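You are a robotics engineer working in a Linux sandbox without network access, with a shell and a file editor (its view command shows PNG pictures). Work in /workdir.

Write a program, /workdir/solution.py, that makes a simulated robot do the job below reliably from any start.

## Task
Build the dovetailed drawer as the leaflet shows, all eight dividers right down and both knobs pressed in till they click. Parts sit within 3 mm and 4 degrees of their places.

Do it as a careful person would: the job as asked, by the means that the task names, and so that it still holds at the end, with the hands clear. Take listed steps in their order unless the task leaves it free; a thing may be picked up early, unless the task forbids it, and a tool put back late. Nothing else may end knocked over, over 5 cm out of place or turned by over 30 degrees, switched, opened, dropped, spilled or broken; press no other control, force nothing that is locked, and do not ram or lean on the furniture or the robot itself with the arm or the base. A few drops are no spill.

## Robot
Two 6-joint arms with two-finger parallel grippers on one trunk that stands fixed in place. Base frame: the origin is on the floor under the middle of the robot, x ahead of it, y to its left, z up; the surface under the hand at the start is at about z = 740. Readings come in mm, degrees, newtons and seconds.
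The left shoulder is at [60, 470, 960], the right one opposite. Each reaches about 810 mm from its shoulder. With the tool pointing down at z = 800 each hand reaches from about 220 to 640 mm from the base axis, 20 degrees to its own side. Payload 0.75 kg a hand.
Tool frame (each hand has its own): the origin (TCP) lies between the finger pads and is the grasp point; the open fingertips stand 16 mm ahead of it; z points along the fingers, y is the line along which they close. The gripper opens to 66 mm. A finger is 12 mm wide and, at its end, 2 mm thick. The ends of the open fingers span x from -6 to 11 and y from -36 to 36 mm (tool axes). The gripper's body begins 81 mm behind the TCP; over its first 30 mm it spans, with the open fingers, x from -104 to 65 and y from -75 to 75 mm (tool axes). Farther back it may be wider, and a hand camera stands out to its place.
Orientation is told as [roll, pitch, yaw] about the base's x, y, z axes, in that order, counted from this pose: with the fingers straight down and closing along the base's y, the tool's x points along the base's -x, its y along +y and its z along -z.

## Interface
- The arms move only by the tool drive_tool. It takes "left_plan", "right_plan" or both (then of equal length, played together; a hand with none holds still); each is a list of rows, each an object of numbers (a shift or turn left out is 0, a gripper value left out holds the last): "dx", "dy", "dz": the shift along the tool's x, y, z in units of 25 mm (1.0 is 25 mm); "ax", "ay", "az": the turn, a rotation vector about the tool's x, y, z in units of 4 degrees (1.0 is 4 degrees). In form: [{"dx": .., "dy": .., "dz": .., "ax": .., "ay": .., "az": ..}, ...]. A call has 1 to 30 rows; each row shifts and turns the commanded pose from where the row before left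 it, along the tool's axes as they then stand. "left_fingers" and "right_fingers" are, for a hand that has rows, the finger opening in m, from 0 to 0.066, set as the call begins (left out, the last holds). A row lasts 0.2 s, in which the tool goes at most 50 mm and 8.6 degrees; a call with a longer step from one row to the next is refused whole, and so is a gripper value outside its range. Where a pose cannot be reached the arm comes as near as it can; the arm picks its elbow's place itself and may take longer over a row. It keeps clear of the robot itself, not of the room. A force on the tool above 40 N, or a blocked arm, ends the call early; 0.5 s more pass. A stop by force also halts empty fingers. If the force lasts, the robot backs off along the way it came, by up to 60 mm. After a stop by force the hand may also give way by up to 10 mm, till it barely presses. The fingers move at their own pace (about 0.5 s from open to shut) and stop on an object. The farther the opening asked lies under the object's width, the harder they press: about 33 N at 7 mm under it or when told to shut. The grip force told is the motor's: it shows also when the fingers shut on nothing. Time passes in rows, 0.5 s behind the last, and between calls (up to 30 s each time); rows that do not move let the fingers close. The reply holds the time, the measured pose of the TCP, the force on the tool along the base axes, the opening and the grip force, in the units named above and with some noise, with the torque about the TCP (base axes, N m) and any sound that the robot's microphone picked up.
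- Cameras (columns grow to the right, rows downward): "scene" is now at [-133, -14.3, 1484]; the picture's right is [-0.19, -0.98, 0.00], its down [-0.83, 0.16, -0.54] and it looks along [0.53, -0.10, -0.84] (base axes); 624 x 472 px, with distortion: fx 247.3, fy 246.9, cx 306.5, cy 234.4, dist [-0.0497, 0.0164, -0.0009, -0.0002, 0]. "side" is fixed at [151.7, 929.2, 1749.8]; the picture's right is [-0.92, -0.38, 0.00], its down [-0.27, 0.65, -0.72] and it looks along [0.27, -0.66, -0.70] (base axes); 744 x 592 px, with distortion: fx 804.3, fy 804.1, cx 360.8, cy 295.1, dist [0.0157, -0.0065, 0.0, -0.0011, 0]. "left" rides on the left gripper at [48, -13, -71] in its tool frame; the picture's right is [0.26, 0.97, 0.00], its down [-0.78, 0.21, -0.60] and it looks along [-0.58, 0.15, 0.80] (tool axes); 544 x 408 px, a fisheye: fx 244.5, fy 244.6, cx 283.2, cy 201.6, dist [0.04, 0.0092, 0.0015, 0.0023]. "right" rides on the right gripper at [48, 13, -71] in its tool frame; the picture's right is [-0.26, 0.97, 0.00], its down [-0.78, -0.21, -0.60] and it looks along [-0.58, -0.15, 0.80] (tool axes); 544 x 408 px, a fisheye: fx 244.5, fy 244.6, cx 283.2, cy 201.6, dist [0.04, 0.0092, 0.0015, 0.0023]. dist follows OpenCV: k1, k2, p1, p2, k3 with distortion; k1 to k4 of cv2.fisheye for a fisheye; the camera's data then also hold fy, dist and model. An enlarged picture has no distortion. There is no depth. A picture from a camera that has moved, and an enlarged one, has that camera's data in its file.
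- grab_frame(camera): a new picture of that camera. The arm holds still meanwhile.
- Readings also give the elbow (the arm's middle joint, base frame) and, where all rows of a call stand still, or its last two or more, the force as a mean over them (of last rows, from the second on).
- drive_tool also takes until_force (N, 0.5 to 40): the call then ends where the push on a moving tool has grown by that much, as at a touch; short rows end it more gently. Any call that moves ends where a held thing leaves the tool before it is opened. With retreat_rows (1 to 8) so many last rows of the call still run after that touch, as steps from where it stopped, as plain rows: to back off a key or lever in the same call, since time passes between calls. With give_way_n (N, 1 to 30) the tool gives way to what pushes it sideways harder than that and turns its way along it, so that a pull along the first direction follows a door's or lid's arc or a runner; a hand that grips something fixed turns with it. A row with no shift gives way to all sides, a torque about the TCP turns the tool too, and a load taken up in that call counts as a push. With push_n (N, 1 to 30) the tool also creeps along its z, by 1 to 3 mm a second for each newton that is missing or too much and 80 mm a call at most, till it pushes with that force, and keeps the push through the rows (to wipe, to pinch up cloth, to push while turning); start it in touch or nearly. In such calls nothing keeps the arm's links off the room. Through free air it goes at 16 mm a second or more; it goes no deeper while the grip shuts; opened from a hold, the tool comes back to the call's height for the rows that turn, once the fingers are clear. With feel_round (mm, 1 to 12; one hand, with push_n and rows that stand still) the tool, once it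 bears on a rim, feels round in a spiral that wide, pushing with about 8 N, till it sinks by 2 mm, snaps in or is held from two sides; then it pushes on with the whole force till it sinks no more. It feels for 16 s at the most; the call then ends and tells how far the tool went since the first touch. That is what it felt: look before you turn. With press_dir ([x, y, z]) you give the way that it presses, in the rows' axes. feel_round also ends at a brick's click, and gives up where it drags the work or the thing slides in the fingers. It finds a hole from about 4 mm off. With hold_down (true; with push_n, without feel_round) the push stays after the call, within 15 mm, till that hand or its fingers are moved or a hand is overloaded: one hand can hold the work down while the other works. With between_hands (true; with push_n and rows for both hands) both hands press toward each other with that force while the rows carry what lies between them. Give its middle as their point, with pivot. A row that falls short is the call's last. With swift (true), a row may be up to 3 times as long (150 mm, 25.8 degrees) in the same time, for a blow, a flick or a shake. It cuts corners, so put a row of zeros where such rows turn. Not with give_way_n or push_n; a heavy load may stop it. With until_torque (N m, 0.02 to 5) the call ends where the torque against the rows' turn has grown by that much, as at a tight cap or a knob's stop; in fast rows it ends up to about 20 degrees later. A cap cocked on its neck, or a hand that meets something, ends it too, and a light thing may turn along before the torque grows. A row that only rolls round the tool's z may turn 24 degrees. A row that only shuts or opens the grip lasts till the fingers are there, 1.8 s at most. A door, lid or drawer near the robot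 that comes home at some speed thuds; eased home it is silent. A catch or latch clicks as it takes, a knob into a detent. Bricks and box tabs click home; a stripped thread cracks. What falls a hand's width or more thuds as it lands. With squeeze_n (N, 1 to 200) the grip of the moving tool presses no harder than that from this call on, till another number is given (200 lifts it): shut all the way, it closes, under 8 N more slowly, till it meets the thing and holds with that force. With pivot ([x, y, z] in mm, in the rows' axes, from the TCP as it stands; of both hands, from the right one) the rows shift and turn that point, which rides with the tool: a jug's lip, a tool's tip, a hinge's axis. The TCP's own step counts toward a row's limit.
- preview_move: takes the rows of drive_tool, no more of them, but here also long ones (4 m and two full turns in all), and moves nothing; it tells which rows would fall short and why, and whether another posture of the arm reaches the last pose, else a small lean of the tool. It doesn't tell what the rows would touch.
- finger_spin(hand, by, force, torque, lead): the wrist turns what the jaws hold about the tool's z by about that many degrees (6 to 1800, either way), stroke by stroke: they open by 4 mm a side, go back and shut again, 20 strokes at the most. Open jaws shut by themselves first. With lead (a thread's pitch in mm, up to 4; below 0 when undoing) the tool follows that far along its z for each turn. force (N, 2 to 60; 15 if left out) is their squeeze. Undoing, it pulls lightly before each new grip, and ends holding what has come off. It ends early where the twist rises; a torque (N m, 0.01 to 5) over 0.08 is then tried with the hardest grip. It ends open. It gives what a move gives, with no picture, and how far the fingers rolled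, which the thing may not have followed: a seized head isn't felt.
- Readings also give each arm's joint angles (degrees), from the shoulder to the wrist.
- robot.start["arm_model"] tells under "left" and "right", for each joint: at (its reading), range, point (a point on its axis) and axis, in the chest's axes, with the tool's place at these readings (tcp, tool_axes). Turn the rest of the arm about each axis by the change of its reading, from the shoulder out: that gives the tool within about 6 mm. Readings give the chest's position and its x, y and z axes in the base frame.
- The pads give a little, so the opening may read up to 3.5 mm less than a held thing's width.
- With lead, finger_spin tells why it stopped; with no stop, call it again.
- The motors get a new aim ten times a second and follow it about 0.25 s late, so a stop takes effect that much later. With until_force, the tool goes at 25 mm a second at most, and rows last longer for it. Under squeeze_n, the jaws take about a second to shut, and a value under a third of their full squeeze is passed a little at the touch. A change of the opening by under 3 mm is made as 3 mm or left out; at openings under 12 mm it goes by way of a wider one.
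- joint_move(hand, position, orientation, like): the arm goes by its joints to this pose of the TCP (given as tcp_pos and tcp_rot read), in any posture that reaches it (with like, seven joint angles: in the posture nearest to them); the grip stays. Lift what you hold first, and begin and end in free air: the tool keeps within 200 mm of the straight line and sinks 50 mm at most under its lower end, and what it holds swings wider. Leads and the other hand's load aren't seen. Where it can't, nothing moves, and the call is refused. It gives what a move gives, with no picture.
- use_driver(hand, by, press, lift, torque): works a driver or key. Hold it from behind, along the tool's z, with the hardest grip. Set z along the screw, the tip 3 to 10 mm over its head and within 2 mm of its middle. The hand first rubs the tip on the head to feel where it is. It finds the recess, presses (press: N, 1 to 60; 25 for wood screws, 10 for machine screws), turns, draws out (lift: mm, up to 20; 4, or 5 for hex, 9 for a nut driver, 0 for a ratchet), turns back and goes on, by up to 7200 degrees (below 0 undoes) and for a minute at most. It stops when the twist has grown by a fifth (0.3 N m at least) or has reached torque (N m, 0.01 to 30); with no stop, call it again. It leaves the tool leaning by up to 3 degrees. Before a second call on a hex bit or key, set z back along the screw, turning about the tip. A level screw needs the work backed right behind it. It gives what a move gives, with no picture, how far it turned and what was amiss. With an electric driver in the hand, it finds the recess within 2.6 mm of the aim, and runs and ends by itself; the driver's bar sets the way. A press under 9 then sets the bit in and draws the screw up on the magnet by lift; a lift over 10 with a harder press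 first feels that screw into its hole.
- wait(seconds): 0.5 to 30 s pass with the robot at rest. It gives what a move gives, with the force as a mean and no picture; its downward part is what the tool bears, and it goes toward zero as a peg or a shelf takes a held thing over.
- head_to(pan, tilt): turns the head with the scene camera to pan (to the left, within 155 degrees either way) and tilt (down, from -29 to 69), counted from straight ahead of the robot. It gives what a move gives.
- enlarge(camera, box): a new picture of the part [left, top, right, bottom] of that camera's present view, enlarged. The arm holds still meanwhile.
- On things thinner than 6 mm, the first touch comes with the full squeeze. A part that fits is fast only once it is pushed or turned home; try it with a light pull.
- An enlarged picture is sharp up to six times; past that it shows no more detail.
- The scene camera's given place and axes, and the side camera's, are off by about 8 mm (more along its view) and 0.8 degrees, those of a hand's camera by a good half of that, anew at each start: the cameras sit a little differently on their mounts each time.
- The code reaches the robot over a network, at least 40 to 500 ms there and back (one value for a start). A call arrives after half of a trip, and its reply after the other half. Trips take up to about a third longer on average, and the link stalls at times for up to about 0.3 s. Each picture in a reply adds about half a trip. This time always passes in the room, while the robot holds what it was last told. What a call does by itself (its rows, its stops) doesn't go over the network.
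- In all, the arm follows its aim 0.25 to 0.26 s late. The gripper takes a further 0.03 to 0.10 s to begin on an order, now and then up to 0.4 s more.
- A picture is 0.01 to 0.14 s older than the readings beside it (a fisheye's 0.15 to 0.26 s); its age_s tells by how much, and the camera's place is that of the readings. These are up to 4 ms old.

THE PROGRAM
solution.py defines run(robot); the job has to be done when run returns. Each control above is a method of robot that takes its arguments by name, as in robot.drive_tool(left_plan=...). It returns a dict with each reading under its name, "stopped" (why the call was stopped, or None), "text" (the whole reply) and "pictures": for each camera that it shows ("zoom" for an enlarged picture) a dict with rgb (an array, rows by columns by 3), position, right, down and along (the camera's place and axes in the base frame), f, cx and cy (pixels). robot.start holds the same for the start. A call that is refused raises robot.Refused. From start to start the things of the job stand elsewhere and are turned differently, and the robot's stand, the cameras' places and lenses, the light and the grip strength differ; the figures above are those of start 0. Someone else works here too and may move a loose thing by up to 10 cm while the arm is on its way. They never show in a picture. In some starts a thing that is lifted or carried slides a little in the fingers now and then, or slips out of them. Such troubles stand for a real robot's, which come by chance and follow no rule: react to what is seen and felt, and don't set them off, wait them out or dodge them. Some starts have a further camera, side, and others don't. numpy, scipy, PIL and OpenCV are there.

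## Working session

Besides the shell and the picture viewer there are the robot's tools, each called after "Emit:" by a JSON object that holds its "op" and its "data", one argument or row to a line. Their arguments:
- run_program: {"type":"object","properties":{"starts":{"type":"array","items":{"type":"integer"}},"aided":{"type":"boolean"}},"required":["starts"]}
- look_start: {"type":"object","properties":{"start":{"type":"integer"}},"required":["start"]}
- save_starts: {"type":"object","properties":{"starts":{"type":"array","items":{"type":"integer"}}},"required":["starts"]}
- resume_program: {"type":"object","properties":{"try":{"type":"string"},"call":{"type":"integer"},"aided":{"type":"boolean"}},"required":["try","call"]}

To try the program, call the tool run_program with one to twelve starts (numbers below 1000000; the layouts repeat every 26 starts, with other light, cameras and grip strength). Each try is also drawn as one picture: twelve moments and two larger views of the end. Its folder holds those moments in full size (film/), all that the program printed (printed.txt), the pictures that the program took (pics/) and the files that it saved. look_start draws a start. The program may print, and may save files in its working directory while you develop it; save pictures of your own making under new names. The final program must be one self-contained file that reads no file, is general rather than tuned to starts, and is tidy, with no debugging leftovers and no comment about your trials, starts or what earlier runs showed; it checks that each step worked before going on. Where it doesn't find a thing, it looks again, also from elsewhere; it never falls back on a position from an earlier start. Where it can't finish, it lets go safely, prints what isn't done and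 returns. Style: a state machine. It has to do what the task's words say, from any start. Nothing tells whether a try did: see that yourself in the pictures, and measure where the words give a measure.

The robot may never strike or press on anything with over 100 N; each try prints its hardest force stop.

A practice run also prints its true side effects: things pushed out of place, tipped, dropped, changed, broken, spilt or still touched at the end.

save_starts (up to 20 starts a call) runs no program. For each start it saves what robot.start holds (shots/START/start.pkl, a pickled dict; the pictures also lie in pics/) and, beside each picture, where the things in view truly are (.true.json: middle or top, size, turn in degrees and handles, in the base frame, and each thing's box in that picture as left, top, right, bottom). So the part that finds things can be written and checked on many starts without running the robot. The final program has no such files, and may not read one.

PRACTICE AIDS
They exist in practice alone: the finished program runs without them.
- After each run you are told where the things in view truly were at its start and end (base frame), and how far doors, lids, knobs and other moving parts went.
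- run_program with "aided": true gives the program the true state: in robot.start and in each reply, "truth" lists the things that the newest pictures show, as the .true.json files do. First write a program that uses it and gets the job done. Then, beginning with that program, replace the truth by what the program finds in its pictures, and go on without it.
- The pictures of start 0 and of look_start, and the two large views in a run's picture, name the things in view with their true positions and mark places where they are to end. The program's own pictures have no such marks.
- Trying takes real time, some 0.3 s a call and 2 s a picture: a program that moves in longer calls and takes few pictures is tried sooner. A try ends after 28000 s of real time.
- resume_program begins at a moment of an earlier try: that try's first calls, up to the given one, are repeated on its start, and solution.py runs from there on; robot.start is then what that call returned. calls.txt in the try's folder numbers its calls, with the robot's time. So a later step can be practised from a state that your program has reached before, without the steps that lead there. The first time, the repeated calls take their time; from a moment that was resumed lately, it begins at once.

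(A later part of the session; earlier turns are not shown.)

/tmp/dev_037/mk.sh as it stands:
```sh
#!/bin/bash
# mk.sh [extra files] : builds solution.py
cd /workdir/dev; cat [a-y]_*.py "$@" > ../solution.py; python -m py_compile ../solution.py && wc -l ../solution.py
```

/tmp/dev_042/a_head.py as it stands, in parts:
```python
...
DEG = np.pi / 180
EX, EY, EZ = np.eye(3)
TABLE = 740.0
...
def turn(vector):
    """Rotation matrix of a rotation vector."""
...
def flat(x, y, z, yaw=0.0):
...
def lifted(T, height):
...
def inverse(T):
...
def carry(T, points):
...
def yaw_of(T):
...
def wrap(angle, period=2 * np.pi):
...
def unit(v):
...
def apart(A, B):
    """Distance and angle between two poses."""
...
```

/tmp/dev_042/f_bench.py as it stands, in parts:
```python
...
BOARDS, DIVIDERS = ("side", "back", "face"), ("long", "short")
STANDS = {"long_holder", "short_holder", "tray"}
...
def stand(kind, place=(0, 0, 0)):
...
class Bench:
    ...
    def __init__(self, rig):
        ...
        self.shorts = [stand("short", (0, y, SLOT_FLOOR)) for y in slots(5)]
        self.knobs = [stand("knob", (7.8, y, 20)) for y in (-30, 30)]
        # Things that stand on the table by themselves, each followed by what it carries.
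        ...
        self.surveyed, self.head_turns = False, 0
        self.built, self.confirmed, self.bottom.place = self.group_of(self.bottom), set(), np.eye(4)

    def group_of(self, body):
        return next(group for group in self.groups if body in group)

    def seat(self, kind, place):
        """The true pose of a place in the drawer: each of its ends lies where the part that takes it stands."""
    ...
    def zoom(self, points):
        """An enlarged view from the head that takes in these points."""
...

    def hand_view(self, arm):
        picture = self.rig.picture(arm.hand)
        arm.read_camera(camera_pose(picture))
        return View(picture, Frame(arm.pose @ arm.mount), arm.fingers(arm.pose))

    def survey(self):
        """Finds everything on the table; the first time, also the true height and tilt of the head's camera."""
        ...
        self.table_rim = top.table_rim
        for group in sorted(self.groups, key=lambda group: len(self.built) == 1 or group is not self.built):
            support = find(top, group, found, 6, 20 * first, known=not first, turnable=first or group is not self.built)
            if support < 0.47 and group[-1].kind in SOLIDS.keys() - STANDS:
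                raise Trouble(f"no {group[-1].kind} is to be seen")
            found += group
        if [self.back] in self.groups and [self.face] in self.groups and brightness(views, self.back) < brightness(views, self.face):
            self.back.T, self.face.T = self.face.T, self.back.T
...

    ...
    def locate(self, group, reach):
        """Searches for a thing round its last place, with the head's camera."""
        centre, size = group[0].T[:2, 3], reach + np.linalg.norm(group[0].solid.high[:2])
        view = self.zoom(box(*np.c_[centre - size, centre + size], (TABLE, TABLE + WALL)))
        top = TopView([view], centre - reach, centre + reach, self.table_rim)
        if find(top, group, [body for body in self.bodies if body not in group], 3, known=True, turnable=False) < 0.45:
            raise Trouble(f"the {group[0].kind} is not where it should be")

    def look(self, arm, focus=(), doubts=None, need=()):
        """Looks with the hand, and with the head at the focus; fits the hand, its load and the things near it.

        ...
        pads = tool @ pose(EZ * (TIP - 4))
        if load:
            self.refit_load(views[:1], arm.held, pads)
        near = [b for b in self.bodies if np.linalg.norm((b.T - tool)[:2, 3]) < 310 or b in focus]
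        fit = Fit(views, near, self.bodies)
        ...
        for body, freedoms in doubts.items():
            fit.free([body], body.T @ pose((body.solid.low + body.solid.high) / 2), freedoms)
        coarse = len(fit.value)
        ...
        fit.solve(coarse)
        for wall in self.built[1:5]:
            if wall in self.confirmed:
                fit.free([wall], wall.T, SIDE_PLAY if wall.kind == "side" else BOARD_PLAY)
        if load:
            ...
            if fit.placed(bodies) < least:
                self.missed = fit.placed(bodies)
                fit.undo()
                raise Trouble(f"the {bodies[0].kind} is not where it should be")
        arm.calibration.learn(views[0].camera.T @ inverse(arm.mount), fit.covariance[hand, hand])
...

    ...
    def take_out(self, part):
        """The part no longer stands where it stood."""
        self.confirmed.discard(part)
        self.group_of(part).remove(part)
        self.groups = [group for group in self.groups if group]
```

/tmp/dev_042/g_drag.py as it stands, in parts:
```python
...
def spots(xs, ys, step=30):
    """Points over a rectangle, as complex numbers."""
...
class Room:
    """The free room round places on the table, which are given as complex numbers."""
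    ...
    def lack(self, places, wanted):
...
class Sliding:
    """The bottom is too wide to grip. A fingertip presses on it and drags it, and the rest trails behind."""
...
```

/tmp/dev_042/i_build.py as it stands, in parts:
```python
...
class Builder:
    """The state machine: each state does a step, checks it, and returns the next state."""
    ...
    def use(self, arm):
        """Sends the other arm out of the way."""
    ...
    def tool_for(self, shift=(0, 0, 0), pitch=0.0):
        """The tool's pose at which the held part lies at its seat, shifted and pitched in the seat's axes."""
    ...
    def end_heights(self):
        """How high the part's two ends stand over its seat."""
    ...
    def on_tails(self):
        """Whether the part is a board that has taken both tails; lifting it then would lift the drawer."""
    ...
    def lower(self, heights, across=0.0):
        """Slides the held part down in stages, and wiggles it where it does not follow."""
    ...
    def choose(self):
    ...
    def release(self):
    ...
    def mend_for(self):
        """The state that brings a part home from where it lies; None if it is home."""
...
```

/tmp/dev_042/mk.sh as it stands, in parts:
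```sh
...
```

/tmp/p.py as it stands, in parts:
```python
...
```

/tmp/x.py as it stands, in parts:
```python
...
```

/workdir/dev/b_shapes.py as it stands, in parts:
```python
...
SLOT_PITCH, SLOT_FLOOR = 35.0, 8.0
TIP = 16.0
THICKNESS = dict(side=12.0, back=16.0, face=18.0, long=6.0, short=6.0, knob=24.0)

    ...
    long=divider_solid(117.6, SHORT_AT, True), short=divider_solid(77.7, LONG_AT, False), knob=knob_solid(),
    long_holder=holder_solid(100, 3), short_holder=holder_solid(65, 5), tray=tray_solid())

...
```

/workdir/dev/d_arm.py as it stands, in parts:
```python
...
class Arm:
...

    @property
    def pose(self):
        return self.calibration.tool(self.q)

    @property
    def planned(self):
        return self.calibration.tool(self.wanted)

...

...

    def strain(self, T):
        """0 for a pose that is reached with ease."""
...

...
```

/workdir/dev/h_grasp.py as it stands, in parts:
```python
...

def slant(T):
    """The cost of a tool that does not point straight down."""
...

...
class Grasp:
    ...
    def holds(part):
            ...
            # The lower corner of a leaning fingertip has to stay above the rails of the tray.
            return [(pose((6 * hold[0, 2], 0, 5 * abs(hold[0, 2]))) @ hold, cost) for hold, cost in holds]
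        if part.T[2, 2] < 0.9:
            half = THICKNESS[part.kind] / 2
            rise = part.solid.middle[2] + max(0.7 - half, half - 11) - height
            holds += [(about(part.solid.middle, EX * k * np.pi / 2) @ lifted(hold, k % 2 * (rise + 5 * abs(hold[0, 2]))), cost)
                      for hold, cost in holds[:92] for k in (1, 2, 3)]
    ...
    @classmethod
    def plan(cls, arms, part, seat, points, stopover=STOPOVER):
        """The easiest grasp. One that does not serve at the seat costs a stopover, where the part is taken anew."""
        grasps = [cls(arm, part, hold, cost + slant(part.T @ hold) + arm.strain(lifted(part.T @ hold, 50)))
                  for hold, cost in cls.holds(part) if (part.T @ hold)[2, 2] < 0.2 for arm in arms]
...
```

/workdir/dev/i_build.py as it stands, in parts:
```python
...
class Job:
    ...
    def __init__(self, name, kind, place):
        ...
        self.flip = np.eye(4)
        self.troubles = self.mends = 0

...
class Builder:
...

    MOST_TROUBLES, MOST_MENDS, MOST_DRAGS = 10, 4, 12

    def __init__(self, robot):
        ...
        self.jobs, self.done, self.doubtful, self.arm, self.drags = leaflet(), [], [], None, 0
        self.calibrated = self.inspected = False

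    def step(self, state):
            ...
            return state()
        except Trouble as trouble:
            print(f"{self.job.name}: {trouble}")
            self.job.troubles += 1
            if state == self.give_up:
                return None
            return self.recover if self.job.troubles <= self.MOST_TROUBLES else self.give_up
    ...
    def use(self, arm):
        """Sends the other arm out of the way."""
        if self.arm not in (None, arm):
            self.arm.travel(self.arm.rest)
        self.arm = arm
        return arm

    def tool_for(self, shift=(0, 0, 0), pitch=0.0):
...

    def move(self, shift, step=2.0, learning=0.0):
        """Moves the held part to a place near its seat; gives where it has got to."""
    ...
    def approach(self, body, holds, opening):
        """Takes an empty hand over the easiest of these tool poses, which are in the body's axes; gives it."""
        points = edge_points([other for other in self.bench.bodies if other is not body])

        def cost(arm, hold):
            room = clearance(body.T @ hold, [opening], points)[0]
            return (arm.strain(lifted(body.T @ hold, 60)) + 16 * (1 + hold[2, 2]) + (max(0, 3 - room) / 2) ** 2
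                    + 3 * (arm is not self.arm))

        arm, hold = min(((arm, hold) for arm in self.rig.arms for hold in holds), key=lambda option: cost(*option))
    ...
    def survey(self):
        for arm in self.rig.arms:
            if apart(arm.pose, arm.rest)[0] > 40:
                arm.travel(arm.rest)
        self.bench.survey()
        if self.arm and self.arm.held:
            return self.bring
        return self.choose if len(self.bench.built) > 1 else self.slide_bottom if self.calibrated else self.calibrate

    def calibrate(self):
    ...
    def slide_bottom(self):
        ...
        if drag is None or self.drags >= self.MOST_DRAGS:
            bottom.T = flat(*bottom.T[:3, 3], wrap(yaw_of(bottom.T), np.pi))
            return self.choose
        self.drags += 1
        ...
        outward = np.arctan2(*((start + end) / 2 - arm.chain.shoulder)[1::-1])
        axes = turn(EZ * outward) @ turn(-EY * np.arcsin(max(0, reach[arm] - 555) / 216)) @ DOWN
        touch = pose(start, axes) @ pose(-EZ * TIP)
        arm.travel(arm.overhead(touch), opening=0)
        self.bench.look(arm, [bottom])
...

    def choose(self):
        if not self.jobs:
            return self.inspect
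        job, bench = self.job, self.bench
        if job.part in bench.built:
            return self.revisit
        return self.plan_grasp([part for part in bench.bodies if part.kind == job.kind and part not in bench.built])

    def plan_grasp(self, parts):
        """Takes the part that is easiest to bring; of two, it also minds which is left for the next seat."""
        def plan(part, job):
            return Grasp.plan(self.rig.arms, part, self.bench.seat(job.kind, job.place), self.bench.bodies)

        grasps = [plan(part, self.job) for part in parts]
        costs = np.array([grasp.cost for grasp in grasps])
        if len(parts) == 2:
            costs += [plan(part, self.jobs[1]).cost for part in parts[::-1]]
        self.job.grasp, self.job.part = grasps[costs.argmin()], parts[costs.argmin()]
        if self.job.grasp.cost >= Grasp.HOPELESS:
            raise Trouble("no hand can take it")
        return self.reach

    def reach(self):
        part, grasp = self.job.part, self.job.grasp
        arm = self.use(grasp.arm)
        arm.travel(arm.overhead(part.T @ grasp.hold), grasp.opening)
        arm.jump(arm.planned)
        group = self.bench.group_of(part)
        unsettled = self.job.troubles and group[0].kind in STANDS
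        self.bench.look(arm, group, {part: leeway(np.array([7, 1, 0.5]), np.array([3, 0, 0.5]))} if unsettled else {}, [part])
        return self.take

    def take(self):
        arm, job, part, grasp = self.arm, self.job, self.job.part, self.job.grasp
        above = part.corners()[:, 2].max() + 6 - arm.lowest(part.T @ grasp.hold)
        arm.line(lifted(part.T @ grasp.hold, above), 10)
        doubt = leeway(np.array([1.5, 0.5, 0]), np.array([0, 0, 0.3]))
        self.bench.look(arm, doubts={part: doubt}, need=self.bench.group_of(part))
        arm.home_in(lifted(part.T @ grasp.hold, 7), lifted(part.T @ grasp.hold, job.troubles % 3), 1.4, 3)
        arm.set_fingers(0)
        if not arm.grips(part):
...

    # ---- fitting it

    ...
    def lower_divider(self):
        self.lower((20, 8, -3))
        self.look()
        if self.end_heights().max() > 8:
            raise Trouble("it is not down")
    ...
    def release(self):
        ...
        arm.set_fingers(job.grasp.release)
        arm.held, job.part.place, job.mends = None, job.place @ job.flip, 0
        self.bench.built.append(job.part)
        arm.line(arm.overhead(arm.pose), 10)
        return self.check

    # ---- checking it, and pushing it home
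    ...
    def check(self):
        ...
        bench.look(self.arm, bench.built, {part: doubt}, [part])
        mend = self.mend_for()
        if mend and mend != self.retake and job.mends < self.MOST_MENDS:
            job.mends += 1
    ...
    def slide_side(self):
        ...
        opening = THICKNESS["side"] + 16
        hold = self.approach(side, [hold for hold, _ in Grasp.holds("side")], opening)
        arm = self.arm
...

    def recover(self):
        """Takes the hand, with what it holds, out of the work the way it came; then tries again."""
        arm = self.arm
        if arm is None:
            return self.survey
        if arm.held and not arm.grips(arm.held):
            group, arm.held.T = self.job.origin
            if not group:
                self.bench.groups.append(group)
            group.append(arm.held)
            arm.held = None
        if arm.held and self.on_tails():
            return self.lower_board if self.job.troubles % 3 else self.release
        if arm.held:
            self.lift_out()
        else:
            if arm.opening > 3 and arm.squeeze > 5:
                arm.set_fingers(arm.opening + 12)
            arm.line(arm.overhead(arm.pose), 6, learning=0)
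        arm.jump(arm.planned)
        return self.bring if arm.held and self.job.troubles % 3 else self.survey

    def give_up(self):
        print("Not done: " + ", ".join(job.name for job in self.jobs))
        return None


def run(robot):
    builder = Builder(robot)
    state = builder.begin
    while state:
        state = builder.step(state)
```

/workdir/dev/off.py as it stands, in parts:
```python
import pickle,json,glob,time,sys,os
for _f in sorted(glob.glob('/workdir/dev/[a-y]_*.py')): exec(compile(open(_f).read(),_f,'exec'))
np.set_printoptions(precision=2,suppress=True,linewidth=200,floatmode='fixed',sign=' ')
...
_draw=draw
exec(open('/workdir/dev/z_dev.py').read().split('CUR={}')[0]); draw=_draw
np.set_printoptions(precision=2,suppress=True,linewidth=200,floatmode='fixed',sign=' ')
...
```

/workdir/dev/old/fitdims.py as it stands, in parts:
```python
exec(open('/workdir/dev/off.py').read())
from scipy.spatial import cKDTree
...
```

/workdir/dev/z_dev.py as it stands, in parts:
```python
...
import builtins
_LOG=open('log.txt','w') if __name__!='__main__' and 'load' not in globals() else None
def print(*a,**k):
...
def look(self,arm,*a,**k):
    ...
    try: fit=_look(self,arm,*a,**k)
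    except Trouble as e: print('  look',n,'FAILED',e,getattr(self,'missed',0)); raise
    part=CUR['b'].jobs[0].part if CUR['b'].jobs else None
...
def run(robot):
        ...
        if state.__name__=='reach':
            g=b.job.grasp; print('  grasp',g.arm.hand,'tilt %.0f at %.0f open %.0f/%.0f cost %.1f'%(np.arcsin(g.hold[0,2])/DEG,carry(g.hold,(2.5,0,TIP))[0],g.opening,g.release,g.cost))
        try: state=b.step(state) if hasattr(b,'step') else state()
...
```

```bash
cd /workdir; cat > /tmp/e2.py <<'E'
exec(open('/tmp/p.py').read())
F='f_bench.py'
sub(F,"""        self.built, self.confirmed, self.bottom.place = self.group_of(self.bottom), set(), np.eye(4)
""","""        self.built, self.confirmed, self.bottom.place = self.group_of(self.bottom), set(), np.eye(4)
        # Parts that have fallen or were set down: strays lie anyhow at a known place, lost ones are yet to be found.
        self.strays, self.lost = [], []
""")
sub(F,"""    def hand_view(self, arm):
        picture = self.rig.picture(arm.hand)
        arm.read_camera(camera_pose(picture))
        return View(picture, Frame(arm.pose @ arm.mount), arm.fingers(arm.pose))
""","""    def zoom_round(self, body, reach):
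        centre, size = body.centre()[:2], reach + np.linalg.norm(body.solid.high[:2])
        return self.zoom(box(*np.c_[centre - size, centre + size], (TABLE, TABLE + WALL)))

    def hand_view(self, arm):
        picture = self.rig.picture(arm.hand)
        arm.read_camera(camera_pose(picture))
        giver = arm.other.bodies() if arm.other.held else []
        return View(picture, Frame(arm.pose @ arm.mount), arm.fingers(arm.pose) + giver)
""")
sub(F,"""        for group in sorted(self.groups, key=lambda group: len(self.built) == 1 or group is not self.built):
            support = find(top, group, found, 6, 20 * first, known=not first, turnable=first or group is not self.built)
            if support < 0.47 and group[-1].kind in SOLIDS.keys() - STANDS:
                raise Trouble(f"no {group[-1].kind} is to be seen")
            found += group
""","""        for part in list(self.strays):
            self.lose(part)
        for group in list(self.groups):
            last, others = group[0].T, found if first else [body for body in self.bodies if body not in group]
            if find(top, group, others, 6, 20 * first, known=not first, turnable=first or group is not self.built) < 0.47:
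                if first:
                    raise Trouble(f"no {group[-1].kind} is to be seen")
                put(group, last)
                if group[0].kind in BOARDS:
                    self.lose(group[0])
            found += group
""")
sub(F,"""        centre, size = group[0].T[:2, 3], reach + np.linalg.norm(group[0].solid.high[:2])
        view = self.zoom(box(*np.c_[centre - size, centre + size], (TABLE, TABLE + WALL)))
        top = TopView([view], centre - reach, centre + reach, self.table_rim)
""","""        centre = group[0].T[:2, 3]
        top = TopView([self.zoom_round(group[0], reach)], centre - reach, centre + reach, self.table_rim)
""")
sub(F,"""            fit.free([body], body.T @ pose((body.solid.low + body.solid.high) / 2), freedoms)""",
"""            fit.free([body], body.T @ pose(body.solid.middle), freedoms)""")
sub(F,"""        for wall in self.built[1:5]:
            if wall in self.confirmed:
""","""        for wall in self.built:
            if wall.kind in BOARDS and wall in self.confirmed:
""")
sub(F,"""                self.missed = fit.placed(bodies)
                fit.undo()
                raise Trouble(f"the {bodies[0].kind} is not where it should be")""","""                support = fit.placed(bodies)
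                fit.undo()
                raise Missing(f"the {bodies[0].kind} is not where it should be (support {support:.2f})")""")
sub(F,"""        if load:
            arm.grip = inverse(arm.pose) @ arm.held.T
        self.settle""","""        for holder in self.rig.arms:
            if holder.held:
                holder.grip = inverse(holder.pose) @ holder.held.T
        self.settle""")
sub(F,"""        self.confirmed.discard(part)
        self.group_of(part).remove(part)
        self.groups = [group for group in self.groups if group]""","""        self.confirmed.discard(part)
        for group in self.groups + [self.strays, self.lost]:
            if part in group:
                group.remove(part)
        self.groups = [group for group in self.groups if group]

    def lose(self, part):
        self.take_out(part)
        self.bodies = [body for body in self.bodies if body is not part]
        self.lost.append(part)

    def add_stray(self, part):
        self.take_out(part)
        self.bodies = [body for body in self.bodies if body is not part] + [part]
        self.groups.append([part])
        self.strays.append(part)

    def free_places(self, part):
        \"\"\"Poses in which the part could stand clear of all else; those that are near to both arms come first.\"\"\"
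        others = [body for body in self.bodies if body is not part]
        room, outline = Room(others), spots(*np.c_[part.solid.low, part.solid.high][:2], 15)
        places = [tray.T @ pose(cradle) for tray in others for cradle in CRADLES if (tray.kind, part.kind) == ("tray", "knob")]
        places = [T for T in places if not overlap(Body(part.kind, T), others)]
        for spot in sorted(spots((280, 520), (-440, 440), 40), key=lambda spot: abs(spot - 250)):
            for yaw in np.arange(8) * np.pi / 4:
                points = spot + np.exp(1j * yaw) * outline
                if points.real.min() > 230 and not room.lack(points, 25).any():
                    places.append(flat(spot.real, spot.imag, TABLE - part.solid.low[2], yaw))
        return places""")
sub(F,"""        self.knobs = [stand("knob", (7.8, y, 20)) for y in (-30, 30)]""","""        self.knobs = [stand("knob", cradle) for cradle in CRADLES]""")
sub('b_shapes.py',"""TIP = 16.0
""","""CRADLES = ((7.8, -30, 20), (7.8, 30, 20))
TIP = 16.0
""")
sub('d_arm.py',"""    @property
    def pose(self):""","""    @property
    def other(self):
        return self.rig.right if self.hand == "left" else self.rig.left

    @property
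    def pose(self):""")

B='i_build.py'
sub(B,"self.troubles = self.mends = 0","self.troubles = self.misses = self.mends = self.stopovers = 0")
sub(B,"""        except Trouble as trouble:
            print(f"{self.job.name}: {trouble}")
            self.job.troubles += 1
""","""        except Trouble as trouble:
            print(f"{self.job.name}: {trouble}")
            self.job.troubles += 1
            self.job.misses = self.job.misses + 1 if isinstance(trouble, Missing) else 0
""")
sub(B,"""        if self.arm not in (None, arm):
            self.arm.travel(self.arm.rest)
        self.arm = arm
        return arm
""","""        for other in self.rig.arms:
            if other is not arm and not other.held:
                other.withdraw()
        self.arm = arm
        return arm

    def plan(self, part, job, arms=None, obstacles=()):
        points = edge_points(self.bench.bodies + list(obstacles), part)
        return Grasp.plan(arms or self.rig.arms, part, self.bench.seat(job.kind, job.place), points, job.stopovers)

    def before_grasp(self, distance):
        \"\"\"The hand comes straight down on a part that stands, and along its fingers on a stray.\"\"\"
        T = self.job.part.T @ self.job.grasp.hold
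        return T @ pose(-EZ * distance) if self.job.part in self.bench.strays else lifted(T, distance)
""")
sub('d_arm.py',"""    def strain(self, T):""","""    def withdraw(self):
        if apart(self.pose, self.rest)[0] > 40:
            self.travel(self.rest)

    def strain(self, T):""")
sub(B,"""        points = edge_points([other for other in self.bench.bodies if other is not body])

        def cost(arm, hold):
            room = clearance(body.T @ hold, [opening], points)[0]
            return (arm.strain(lifted(body.T @ hold, 60)) + 16 * (1 + hold[2, 2]) + (max(0, 3 - room) / 2) ** 2
                    + 3 * (arm is not self.arm))
""","""        points = edge_points(self.bench.bodies, body)

        def cost(arm, hold):
            room = clearance(body.T @ hold, [opening], points)[0]
            return arm.strain(lifted(body.T @ hold, 60)) + slant(hold) + (max(0, 3 - room) / 2) ** 2 + 3 * (arm is not self.arm)
""")
sub(B,"""            if apart(arm.pose, arm.rest)[0] > 40:
                arm.travel(arm.rest)
        self.bench.survey()
        if self.arm and self.arm.held:
            return self.bring
        return self.choose if len(self.bench.built) > 1 else self.slide_bottom if self.calibrated else self.calibrate
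""","""            arm.withdraw()
        self.bench.survey()
        if self.arm and self.arm.held:
            return self.bring
        return self.choose if self.sited else self.slide_bottom if self.calibrated else self.calibrate
""")
sub(B,"self.calibrated = self.inspected = False","self.calibrated = self.sited = self.inspected = False")
sub(B,"""            bottom.T = flat(*bottom.T[:3, 3], wrap(yaw_of(bottom.T), np.pi))
            return self.choose""","""            bottom.T, self.sited = flat(*bottom.T[:3, 3], wrap(yaw_of(bottom.T), np.pi)), True
            return self.choose""")
sub(B,"""        axes = turn(EZ * outward) @ turn(-EY * np.arcsin(max(0, reach[arm] - 555) / 216)) @ DOWN
        touch = pose(start, axes) @ pose(-EZ * TIP)
""","""        touch = pose(start, pointing_out(outward, reach[arm])) @ pose(-EZ * TIP)
""")
sub('h_grasp.py','''def slant(T):''','''def pointing_out(heading, distance):
    """The axes of a tool that leans just enough to reach so far from the shoulder."""
    return turn(EZ * heading) @ turn(-EY * np.arcsin(np.clip((distance - 555) / 216, 0, 0.8))) @ DOWN


def slant(T):''')
sub('h_grasp.py',"""    def plan(cls, arms, part, seat, points, stopover=STOPOVER):
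        \"\"\"The easiest grasp. One that does not serve at the seat costs a stopover, where the part is taken anew.\"\"\"
""","""    def plan(cls, arms, part, seat, points, stopovers):
        \"\"\"The easiest grasp. One that does not serve at the seat costs a stopover, the more if there were some already.\"\"\"
        stopover = cls.STOPOVER * (1 + stopovers)
""")
sub('h_grasp.py',"""k % 2 * (rise + 5 * abs(hold[0, 2]))), cost)""","""k % 2 * (rise + 5 * abs(hold[0, 2]))), cost + 5)""")
s=open('/workdir/dev/'+B).read()
a,b=s.index("    def choose(self):"),s.index("    # ---- fitting it")
s=s[:a]+'''    def choose(self):
        job, bench = self.job, self.bench
        if bench.lost:
            return self.search
        if not self.jobs:
            return self.inspect
        if job.part in bench.built:
            return self.revisit
        loose = [part for part in bench.bodies if part.kind == job.kind and part not in bench.built]
        return self.plan_grasp([part for part in loose if part in bench.strays][:1] or loose)

    def plan_grasp(self, parts):
        """Takes the part that is easiest to bring; of two, it also minds which is left for the next seat."""
        grasps = [self.plan(part, self.job) for part in parts]
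        costs = np.array([1.1 * grasp.cost for grasp in grasps])
        if len(parts) == 2:
            costs += [self.plan(part, self.jobs[1]).cost for part in parts[::-1]]
        self.job.grasp, self.job.part = grasps[costs.argmin()], parts[costs.argmin()]
        if self.job.grasp.arm is None:
            raise Missing("no hand can take it")
        return self.reach

    def reach(self):
        part, grasp = self.job.part, self.job.grasp
        arm, stray = self.use(grasp.arm), part in self.bench.strays
        arm.travel(arm.overhead(self.before_grasp(70 * stray)), grasp.opening)
        arm.jump(arm.planned)
        doubts = {part: leeway(5, 3) if arm.other.held else leeway(2, 1.5)} if stray else {}
        self.bench.look(arm, self.bench.group_of(part), doubts, [part])
        return self.take

    def take(self):
        arm, job, part, bench = self.arm, self.job, self.job.part, self.bench
        if part in bench.strays:
            distance, doubt = 32, leeway(1.5, 0.7)
        else:
            distance = part.corners()[:, 2].max() + 6 - arm.lowest(self.before_grasp(0))
            doubt = leeway(np.array([1.5, 0.5, 0]), np.array([0, 0, 0.3]))
        arm.line(self.before_grasp(distance), 10)
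        bench.look(arm, doubts={part: doubt}, need=bench.group_of(part))
        arm.home_in(self.before_grasp(7), self.before_grasp(job.troubles % 3), 1.4, 3)
        arm.set_fingers(0)
        if not arm.grips(part):
            raise Missing("the fingers have missed it")
        bench.take_out(part)
        arm.held, arm.grip, job.misses = part, inverse(job.grasp.hold), 0
        if arm.other.held:
            arm.other.held = None
            arm.other.set_fingers(66)
            arm.other.line(arm.other.planned @ pose(-EZ * 50), 5)
        else:
            job.origin = part.T
        if self.on_tails():
            return self.lower_board
        self.use(arm)
        self.lift_out()
        bench.look(arm)
        return self.bring

    def lift_out(self):
        """Lifts the held part; a side or a knob at its seat is first drawn back."""
        arm, outward = self.arm, dict(side=-EY, knob=-EX).get(self.job.kind)
        if outward is not None and np.linalg.norm(self.offset()[:3]) < 14:
            arm.line(pose(self.seat[:3, :3] @ outward * 16) @ arm.pose, 3, learning=0)
        arm.line(arm.overhead(arm.pose), 10, learning=0)

    def bring(self):
        arm, job = self.use(self.arm), self.job
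        job.grasp, job.flip = Grasp(arm, job.part, inverse(arm.grip)), np.eye(4)
        if not job.grasp.from_top:
            return self.hand_over
        limit = Grasp.STOPOVER * (1.3 + job.stopovers)
        if job.grasp.plan_seating(self.seat, edge_points(self.bench.bodies, job.part), limit) >= limit:
            return self.stop_over
        job.flip = job.grasp.flip
        shift = dict(side=-20 * EY, knob=-30 * EX, back=-10 * EY, face=-10 * EY).get(job.kind, np.zeros(3))
        arm.travel(arm.overhead(self.tool_for(shift)))
        self.look()
        return dict(side=self.stand_side, back=self.start_board, face=self.start_board, knob=self.start_knob,
                    long=self.start_divider, short=self.start_divider)[job.kind]

    def hand_over(self):
        """A part that was taken by its edges or its foot is held out, so that the other hand can take its top."""
        giver, taker, part = self.arm, self.arm.other, self.job.part

        def cost(T):
            given, taken = T @ inverse(giver.grip), [T @ flat(0, 0, WALL, yaw) @ pose(axes=DOWN) for yaw in (0, np.pi)]
            return (giver.strain(given) + min(map(taker.strain, taken)) + (slant(given) ** 2 + slant(taken[0]) ** 2) / 10
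                    + 10 * given[1, 2] * giver.side)

        shown = min((flat(410, 0, TABLE + 190, yaw) @ pose(axes=turn(EX * roll * DEG)) @ pose(-part.solid.middle)
                     for yaw in (0, np.pi) for roll in range(-90, 91, 15)), key=cost)
        giver.travel(shown @ inverse(giver.grip))
        self.bench.look(giver)
        self.job.grasp = self.plan(part, self.job, [taker], giver.fingers(giver.pose, BLADES, "finger"))
        if self.job.grasp.arm is None:
            raise Trouble("the other hand can't take it")
        self.bench.add_stray(part)
        return self.reach

    def stop_over(self):
        """The hold does not serve at the seat: the part is stood at a free place, and taken anew."""
        part, options = self.job.part, []
        for place in self.places_to_stand():
            others = edge_points(self.bench.bodies, part)
            options.append((Grasp.plan(self.rig.arms, Body(part.kind, place), self.seat, others, 0).cost, place))
            if options[-1][0] < 15 or len(options) == 40:
                break
        self.job.stopovers += 1
        if not options or self.job.stopovers > self.MOST_STOPOVERS:
            raise Trouble("it can't be brought to its seat")
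        self.set_down(min(options, key=lambda option: option[0])[1])
        return self.choose

    def places_to_stand(self):
        arm, points = self.arm, edge_points(self.bench.bodies, self.arm.held)
        grasp = Grasp(arm, arm.held, inverse(arm.grip))
        return (place for place in self.bench.free_places(arm.held)
                if arm.strain(lifted(place @ grasp.hold, 50)) < 10 and grasp.room(place, points)[0] < 5)

    def set_down(self, place):
        arm, part = self.arm, self.arm.held
        arm.travel(lifted(place @ inverse(arm.grip), 22))
        self.bench.look(arm)
        arm.home_in(lifted(place @ inverse(arm.grip), 12), lifted(place @ inverse(arm.grip), 5), 0.8)
        arm.line(lifted(place @ inverse(arm.grip), -2), 1.5, learning=0)
        arm.set_fingers(min(66, arm.opening + 16))
        arm.held, part.T = None, pose(np.r_[part.T[:2, 3], place[2, 3]], place[:3, :3])
        self.bench.add_stray(part)
        arm.line(arm.overhead(arm.pose), 6)

'''+s[b:]
s=s.replace("MOST_TROUBLES, MOST_MENDS, MOST_DRAGS = 10, 4, 12","MOST_TROUBLES, MOST_MENDS, MOST_DRAGS, MOST_STOPOVERS = 12, 4, 12, 4")
a,b=s.index("    def recover(self):"),s.index("def run(robot):")
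s=s[:a]+'''    def recover(self):
        """Takes the hand, with what it holds, out of the work the way it came; then tries again."""
        arm, job, bench = self.arm, self.job, self.bench
        if arm is None:
            return self.survey
        for holder in self.rig.arms:
            if holder.held and not holder.grips(holder.held):
                bench.lose(holder.held)
                holder.held = None
        if arm.held and self.on_tails():
            return self.lower_board if job.troubles % 3 else self.release
        if arm.held:
            self.lift_out()
        else:
            if arm.opening > 3 and arm.squeeze > 5:
                arm.set_fingers(arm.opening + 12)
            if job.part in bench.strays:
                arm.line(arm.pose @ pose(-EZ * 40), 6, learning=0)
            arm.line(arm.overhead(arm.pose), 6, learning=0)
        arm.jump(arm.planned)
        if arm.other.held:
            bench.take_out(job.part)
            arm = self.use(arm.other)
        if not arm.held and job.misses > 1 and job.part not in bench.confirmed | {None}:
            job.misses = 0
            bench.lose(job.part)
        return self.bring if arm.held and job.troubles % 3 else self.survey

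    def search(self):
        """Finds a part that has fallen: roughly with the head, then with a hand too, each time from another side."""
        job, bench, part = self.job, self.bench, self.bench.lost[0]
        self.use(None)
        last, reach = part.T, 60 + 30 * job.troubles
        likely = [last] + [job.origin] * (part is job.part and job.origin is not None)
        head = bench.zoom_round(part, reach)
        if Fallen([head], part, bench.bodies, reach).find(likely) > 0.5:
            likely, reach = likely + [part.T], 30
        else:
            part.T = last
        arm = self.use(min(self.rig.arms, key=lambda arm: np.linalg.norm(part.centre() - arm.chain.shoulder)))
        outward = np.arctan2(*(part.centre() - arm.chain.shoulder)[1::-1]) + (25, 0, -25)[job.troubles % 3] * DEG
        x, y, _ = part.centre() - turn(EZ * outward) @ EX * (40 + 0.6 * part.solid.high[0])
        place = np.array([max(x, 280), y, TABLE + 100 + 0.5 * part.solid.high[0]])
        arm.travel(pose(place, pointing_out(outward, np.linalg.norm(place - arm.chain.shoulder))), 66)
        hand = bench.look(arm).views[0]
        if Fallen([hand, head], part, bench.bodies, reach).find(likely) < 0.45:
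            part.T = last
            raise Trouble(f"the fallen {part.kind} is not to be seen")
        if part.kind == "knob":
            along = part.T[:3, 0]
            across = unit(np.cross(EZ + 0.1 * unit(arm.chain.shoulder - part.centre()) * (along[2] > 0.7), along))
            part.T = pose(part.T[:3, 3], np.c_[along, across, np.cross(along, across)])
        bench.add_stray(part)
        if part is job.part and self.at_seat():
            bench.take_out(part)
            self.join()
        return self.choose

    def give_up(self):
        """Lets go of what a hand holds, at a free place or where it was taken, and takes the hands away."""
        print("Not done: " + ", ".join(job.name for job in self.jobs))
        for arm in self.rig.arms:
            if arm.held and arm.grips(arm.held):
                self.use(arm)
                if self.on_tails():
                    self.release()
                else:
                    self.lift_out()
                    self.set_down(next(self.places_to_stand(), self.job.origin))
            arm.held = None
        self.use(None)
        return None


'''+s[b:]
open('/workdir/dev/'+B,'w').write(s)
sub(B,"""        arm.held, job.part.place, job.mends = None, job.place @ job.flip, 0
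        self.bench.built.append(job.part)
        arm.line(arm.overhead(arm.pose), 10)
        return self.check
""","""        arm.held = None
        self.join()
        arm.line(arm.overhead(arm.pose), 10)
        return self.check

    def join(self):
        self.job.part.place, self.job.mends = self.job.place @ self.job.flip, 0
        self.bench.built.append(self.job.part)
""")
sub(B,"""    def move(self, shift, step=2.0, learning=0.0):""","""    def at_seat(self):
        \"\"\"Whether the part is at its seat, or some of the way down to it.\"\"\"
        offset = self.offset()
        return (np.linalg.norm(offset[:2]) < 14 and np.linalg.norm(offset[3:]) < 10 * DEG
                and abs(offset[2]) < self.job.part.solid.high[2] - 4)

    def move(self, shift, step=2.0, learning=0.0):""")
sub(B,"""        self.lower((20, 8, -3))
        self.look()
        if self.end_heights().max() > 8:""","""        drop = self.job.grasp.drop
        self.lower((20, drop) if drop else (20, 8, -3))
        self.look()
        if self.end_heights().max() > 8 + drop / 2:""")
sub(B,"""[hold for hold, _ in Grasp.holds("side")]""","""[hold for hold, _ in Grasp.holds(side)]""")
sub(B,"""        mend = self.mend_for()
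""","""        mend, job.misses = self.mend_for(), 0
""")
sub('z_dev.py',"""e,getattr(self,'missed',0))""","""e)""")
sub('z_dev.py',"""g.opening,g.release,g.cost))""","""g.opening,g.release,g.cost),'drop',g.drop,'top',g.from_top)""")
E
python /tmp/e2.py
cat > /tmp/plan.py <<'E'
exec(open('/workdir/dev/off.py').read())
class Fake:
    def __init__(s,n): s.start=start(n)
def world(n):
    B=Builder(Fake(n)); b=B.bench; tb=truth_bodies(n)
    for g in b.groups:
        t=next(x for x in tb if x.kind==g[0].kind); tb.remove(t); put(g,t.T)
    return B,b
def slide(b):
    k=0
    while k<12:
        s=Sliding(b); d=s.plan()
        if d is None: break
        b.bottom.T=d[2]; k+=1
    b.bottom.T=flat(*b.bottom.T[:3,3],wrap(yaw_of(b.bottom.T),np.pi)); return k,s.cost
class Go(Exception): pass
def travel(*a,**k): raise Go()
if __name__=='__main__':
  for n in eval(sys.argv[1]):
    t=time.time(); B,b=world(n); k,c=slide(b); out='%2d drags %d cost %4.1f site %3.0f %4.0f %3.0f |'%(n,k,c,*b.bottom.T[:2,3],yaw_of(b.bottom.T)/DEG)
    Arm.withdraw=lambda s:None; Arm.travel=travel
    def sd(place):
        p=B.arm.held; B.arm.held=None; p.T=place; b.add_stray(p)
    B.set_down=sd
    while B.jobs:
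        B.choose(); j=B.job; g=j.grasp; B.arm=g.arm; p=j.part; out+=' %2.0f'%g.cost+'d'*(g.drop>0)
        b.take_out(p); g.arm.held=p; g.arm.grip=inverse(g.hold)
        try:
            B.bring()(); out+='(stop %.0f %.0f %.0f)'%(*p.T[:2,3],yaw_of(p.T)/DEG); continue
        except Go: pass
        p.T=B.seat; g.arm.held=None; B.join(); B.done.append(B.jobs.pop(0))
        if len(B.done)<3: put(b.built,pose(-EX*6)@b.bottom.T)
    print(out,'%.0fs'%(time.time()-t),flush=True)
E
(OMP_NUM_THREADS=1 python /tmp/plan.py "[19,6,15,0]" > /tmp/p0.txt 2>&1 &  OMP_NUM_THREADS=1 python /tmp/plan.py "[24,9,21,2]" > /tmp/p1.txt 2>&1; wait); cat /tmp/p0.txt /tmp/p1.txt
```

```text
19 drags 1 cost  5.2 site 379   73   7 |  1 37(stop 280 -249 90)  0  2  0  1  0  2  2  2 26d 21d 13 10  8 42s
 6 drags 2 cost  0.9 site 381   14   4 |  2  1  1  1  6 11  5  3  2 16d 10  8  3  2 35s
15 drags 1 cost  1.8 site 381   29   5 |  1  2  0  0  3  3  4  2  2 19d 12  9  4  3 34s
 0 drags 2 cost  0.0 site 383  -17  -0 |  4  1  0  0  3  3 12  4  3 10  8  3  2  2 31s
Traceback (most recent call last):
  File "/tmp/plan.py", line 26, in <module>
    B.choose(); j=B.job; g=j.grasp; B.arm=g.arm; p=j.part; out+=' %2.0f'%g.cost+'d'*(g.drop>0)
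    ~~~~~~~~^^
  File "/workdir/dev/i_build.py", line 200, in choose
    return self.plan_grasp([part for part in loose if part in bench.strays][:1] or loose)
           ~~~~~~~~~~~~~~~^^^^^^^^^^^^^^^^^^^^^^^^^^^^^^^^^^^^^^^^^^^^^^^^^^^^^^^^^^^^^^^
  File "/workdir/dev/i_build.py", line 210, in plan_grasp
    raise Missing("no hand can take it")
Missing: no hand can take it
```

```bash
cd /workdir; cat > /tmp/r1.py <<'E'
exec(open('/tmp/plan.py').read().split("if __name__")[0])
B,b=world(24); slide(b); arm=B.rig.right
for p in b.knobs:
  pts=edge_points(b.bodies,p); print(p.T[:3,3],yaw_of(p.T)/DEG)
  for hold,c in Grasp.holds(p):
    if hold[0,2]>.6:
        T=lifted(p.T@hold,50); q=arm.calibration.joints(T)
        print('%3.0f'%(np.arcsin(hold[0,2])/DEG),hold[1,1],'strain %.0f'%arm.strain(T),'wrist %.0f'%np.linalg.norm(T[:3,3]-T[:3,2]*arm.chain.palm-arm.chain.shoulder),q/DEG,Grasp(arm,p,hold).room(p.T,pts))
print([(t.kind,t.T[:2,3]) for t in world(19)[1].bodies if t.kind in('short_holder','tray')])
E
python /tmp/r1.py
```

```text
[ 645.69 -108.47  760.00] -4.000000000000005
 55 1.0 strain 1 wrist 546 [ 43.36  67.13  51.22 -68.18  40.47  94.16] (np.float64(218.77114207737924), np.float64(46.0))
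 55 -1.0 strain 1 wrist 545 [ 43.58  67.20  51.98 -69.06  40.35 -84.55] (np.float64(257.10894414102137), np.float64(46.0))
 50 1.0 strain 1 wrist 554 [ 42.49  67.22  47.94 -57.23  41.36  83.49] (np.float64(57.52853971998085), np.float64(46.0))
 50 -1.0 strain 1 wrist 552 [ 42.74  67.13  48.92 -58.12  41.06 -95.18] (np.float64(159.20255754367204), np.float64(46.0))
 45 1.0 strain 1 wrist 562 [ 41.57  67.91  43.74 -46.77  43.87  73.29] (np.float64(0.2724119117481748), np.float64(46.0))
 45 -1.0 strain 1 wrist 560 [  41.83   67.65   44.99  -47.61   43.37 -105.42] (np.float64(110.85219053313689), np.float64(46.0))
 40 1.0 strain 3 wrist 572 [ 40.59  69.32  38.43 -37.41  47.98  64.17] (0.0, np.float64(46.0))
 40 -1.0 strain 2 wrist 569 [  40.86   68.85   40.01  -38.13   47.25 -114.63] (np.float64(110.85219053313678), np.float64(46.0))
[649.87 -48.62 760.00] -4.000000000000005
 55 1.0 strain 32 wrist 592 [ 47.30  80.05  24.71 -56.44  50.10  79.63] (np.float64(225.04622428229638), np.float64(46.0))
 55 -1.0 strain 28 wrist 590 [ 47.51  79.77  26.10 -57.26  49.67 -99.01] (np.float64(215.24837720136566), np.float64(46.0))
 50 1.0 strain 64 wrist 599 [ 46.45  82.06  17.80 -47.05  53.80  70.30] (np.float64(57.52853971998085), np.float64(46.0))
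 50 -1.0 strain 51 wrist 597 [  46.69   81.30   20.07  -47.96   52.95 -108.12] (np.float64(167.24569784014392), np.float64(46.0))
 45 1.0 strain 152 wrist 607 [ 45.54  89.59   0.00 -37.14  63.01  58.63] (np.float64(0.2724119117481748), np.float64(46.0))
 45 -1.0 strain 118 wrist 604 [  45.80   85.79    8.34  -38.77   59.59 -117.96] (np.float64(180.73211559145662), np.float64(46.0))
 40 1.0 strain 155 wrist 616 [ 44.57  88.46   0.00 -31.80  66.14  55.04] (0.0, np.float64(46.0))
 40 -1.0 strain 154 wrist 613 [  44.84   88.75    0.00  -31.98   66.03 -124.54] (np.float64(171.4717854752712), np.float64(46.0))
[('short_holder', array([ 390.00, -175.60])), ('tray', array([ 555.00, -274.00]))]
```

```bash
cd /workdir; cat > /tmp/r1.py <<'E'
exec(open('/tmp/plan.py').read().split("if __name__")[0])
B,b=world(24); slide(b); arm=B.rig.right
p=b.knobs[1]
for hold,c in Grasp.holds(p):
    if hold[0,2]>.6:
        T=p.T@hold; o='%3.0f %2.0f tcp z %.0f palm-table %.0f'%(np.arcsin(hold[0,2])/DEG,hold[1,1],T[2,3],carry(T,np.vstack(PALM.corners))[:,2].min()-TABLE)
        for x in b.bodies:
            if x is p: continue
            l=carry(inverse(T)@x.T,x.solid.point); d=PALM.depth(l).min(); l[:,1]=abs(l[:,1]); f=FINGERS[1].depth(l-EY*23).min()
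            if min(d,f)<10: o+=' | %s %.0f %.0f'%(x.kind,d,f)
        print(o)
print([(t.kind,t.T[:2,3].round()) for t in b.bodies])
E
python /tmp/r1.py
```

```text
 55  1 tcp z 772 palm-table 26 | side -12 32 | tray 86 7
 55 -1 tcp z 768 palm-table -11 | bottom -3 42 | side -9 31 | tray 86 7
 50  1 tcp z 773 palm-table 36 | side -0 37 | tray 88 7
 50 -1 tcp z 769 palm-table 1 | bottom -2 51 | side -8 35 | tray 88 7
 45  1 tcp z 773 palm-table 46 | tray 90 7
 45 -1 tcp z 770 palm-table 13 | bottom 2 61 | side -9 44 | tray 90 7
 40  1 tcp z 774 palm-table 55 | tray 91 7
 40 -1 tcp z 770 palm-table 26 | side -9 44 | tray 91 7
[('short_holder', array([ 411.00, -197.00])), ('short', array([ 408.00, -267.00])), ('short', array([ 410.00, -232.00])), ('short', array([ 411.00, -197.00])), ('short', array([ 413.00, -162.00])), ('short', array([ 414.00, -127.00])), ('long_holder', array([ 558.00,  422.00])), ('long', array([ 546.00,  389.00])), ('long', array([ 558.00,  422.00])), ('long', array([ 571.00,  455.00])), ('bottom', array([ 384.00,   65.00])), ('back', array([ 531.00,  576.00])), ('face', array([ 645.00, -313.00])), ('side', array([ 512.00,  313.00])), ('side', array([413.00, -54.00])), ('tray', array([640.00, -78.00])), ('knob', array([ 646.00, -108.00])), ('knob', array([650.00, -49.00]))]
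```

```bash
cd /workdir; cat > /tmp/e3.py <<'E'
exec(open('/tmp/p.py').read())
sub('h_grasp.py',"""            return [(pose((6 * hold[0, 2], 0, 5 * abs(hold[0, 2]))) @ hold, cost) for hold, cost in holds]
""","""            return [(pose(axes=turn(EX * roll * DEG)) @ pose((6 * hold[0, 2], 0, 5 * abs(hold[0, 2]) + abs(roll) / 9)) @ hold,
                     (roll / 4) ** 2) for hold, _ in holds for roll in (0, 10, -10, 18, -18)]
""")
E
python /tmp/e3.py
(OMP_NUM_THREADS=1 python /tmp/plan.py "range(0,26,2)" > /tmp/p0.txt 2>&1 &  OMP_NUM_THREADS=1 python /tmp/plan.py "range(1,26,2)" > /tmp/p1.txt 2>&1; wait); sort -n /tmp/p0.txt /tmp/p1.txt
```

```text
 0 drags 2 cost  0.0 site 383  -17  -0 |  4  1  0  0  3  3 12  4  3 10  8  3  2  2 32s
 1 drags 2 cost  0.7 site 381   10   4 |  2  0  0  0  0  0  6  3  2 14 10  5  3  2 39s
 2 drags 1 cost  0.1 site 383  -24  -2 |  2  0  0  0  6  8 12  5  3 10  4  3  2  2 31s
 3 drags 4 cost  0.0 site 383  -15   1 |  3  0  0  0  0  0 12  4  2 10  8  3  2  2 37s
 4 drags 1 cost  0.0 site 383  -14  -0 |  3  0  0  1  0  0 12  4  2 10  8  3  2  2 36s
 5 drags 4 cost  0.0 site 383  -14  -1 |  2  0  0  0  0  0 12  4  2 10  8  3  2  2 36s
 6 drags 2 cost  0.9 site 381   14   4 |  2  1  1  1  6 11  5  3  2 16d 10  8  3  2 38s
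 7 drags 1 cost  0.6 site 382   12   3 |  4  0  0  0  0  0  5  3  2 14 10  8  3  2 40s
 8 drags 2 cost  0.1 site 383   -7  -2 |  2  1  0  0  0  0 11  4  2 10  8  4  3  2 33s
 9 drags 1 cost  0.9 site 383   15   4 |  5  8  0  0  2  2  5  3  2 16d 10  8  3  2 35s
10 drags 1 cost  0.3 site 380  -19   3 |  3  1  0  0  2  7 13  4  2 10  5  3  2  2 36s
11 drags 1 cost  0.6 site 383   17  -1 |  2  1  0  0  1  3  4  3  2 14 10  8  4  3 42s
12 drags 1 cost  0.2 site 384  -32  -2 |  2  0  0  0  3  5 13  6  3  9  4  3  2  2 38s
13 drags 1 cost  2.6 site 378  -37  -9 |  1  0  1  0  1  1 12  6  3  5  3  2  2  3 34s
14 drags 2 cost  0.1 site 382   -0   1 |  3  0  0  1  3  4 11  3  2 12  9  4  3  2 37s
15 drags 1 cost  1.8 site 381   29   5 |  1  2  0  0  3  3  4  2  2 19d 12  9  4  3 41s
16 drags 1 cost  0.4 site 383  -34  -3 |  2  1  1  0  2  3 13  7  5  8  4  2  2  2 33s
17 drags 3 cost  0.1 site 383  -26  -2 |  2  1  0  0  1  1 12  5  3 10  4  3  2  2 39s
18 drags 2 cost  0.0 site 383  -16   1 |  3  1  0  0  1  4 12  5  3 10  8  3  2  2 34s
19 drags 1 cost  5.2 site 379   73   7 |  1 37(stop 280 -249 90)  0  2  0  1  0  2  2  2 26d 21d 13 10  8 44s
20 drags 2 cost  0.0 site 383  -15   1 |  3  1  0  0  3  3 12  4  2 10  8  3  2  2 35s
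21 drags 2 cost  0.8 site 383   23   1 |  4  0  0  0  4  8  4  2  2 16d 11  9  4  3 36s
22 drags 1 cost  0.3 site 383    1   2 |  3  0  0  0  1  2 11  3  2 13  9  4  3  2 37s
23 drags 1 cost  0.0 site 384  -16   0 |  4  0  0  0  0  1 12  4  2 10  8  3  2  2 37s
24 drags 2 cost  3.2 site 384   65   1 |  1  1  0  3  7 34  2  2  2 22d 17d 12 10  9 39s
25 drags 1 cost  1.4 site 378   21  -4 |  3  0  0  0  0  0  4  2  2 13 10  8  4  3 38s
```

```bash
cd /workdir
echo 'STOP=lambda b,s: b.rig.robot.n>1300 or sum(j.troubles for j in b.done+b.jobs)>8 or max(j.troubles for j in b.done+b.jobs)>4' > /tmp/x.py; dev/mk.sh z_dev.py /tmp/x.py
```

```text
2434 ../solution.py
```

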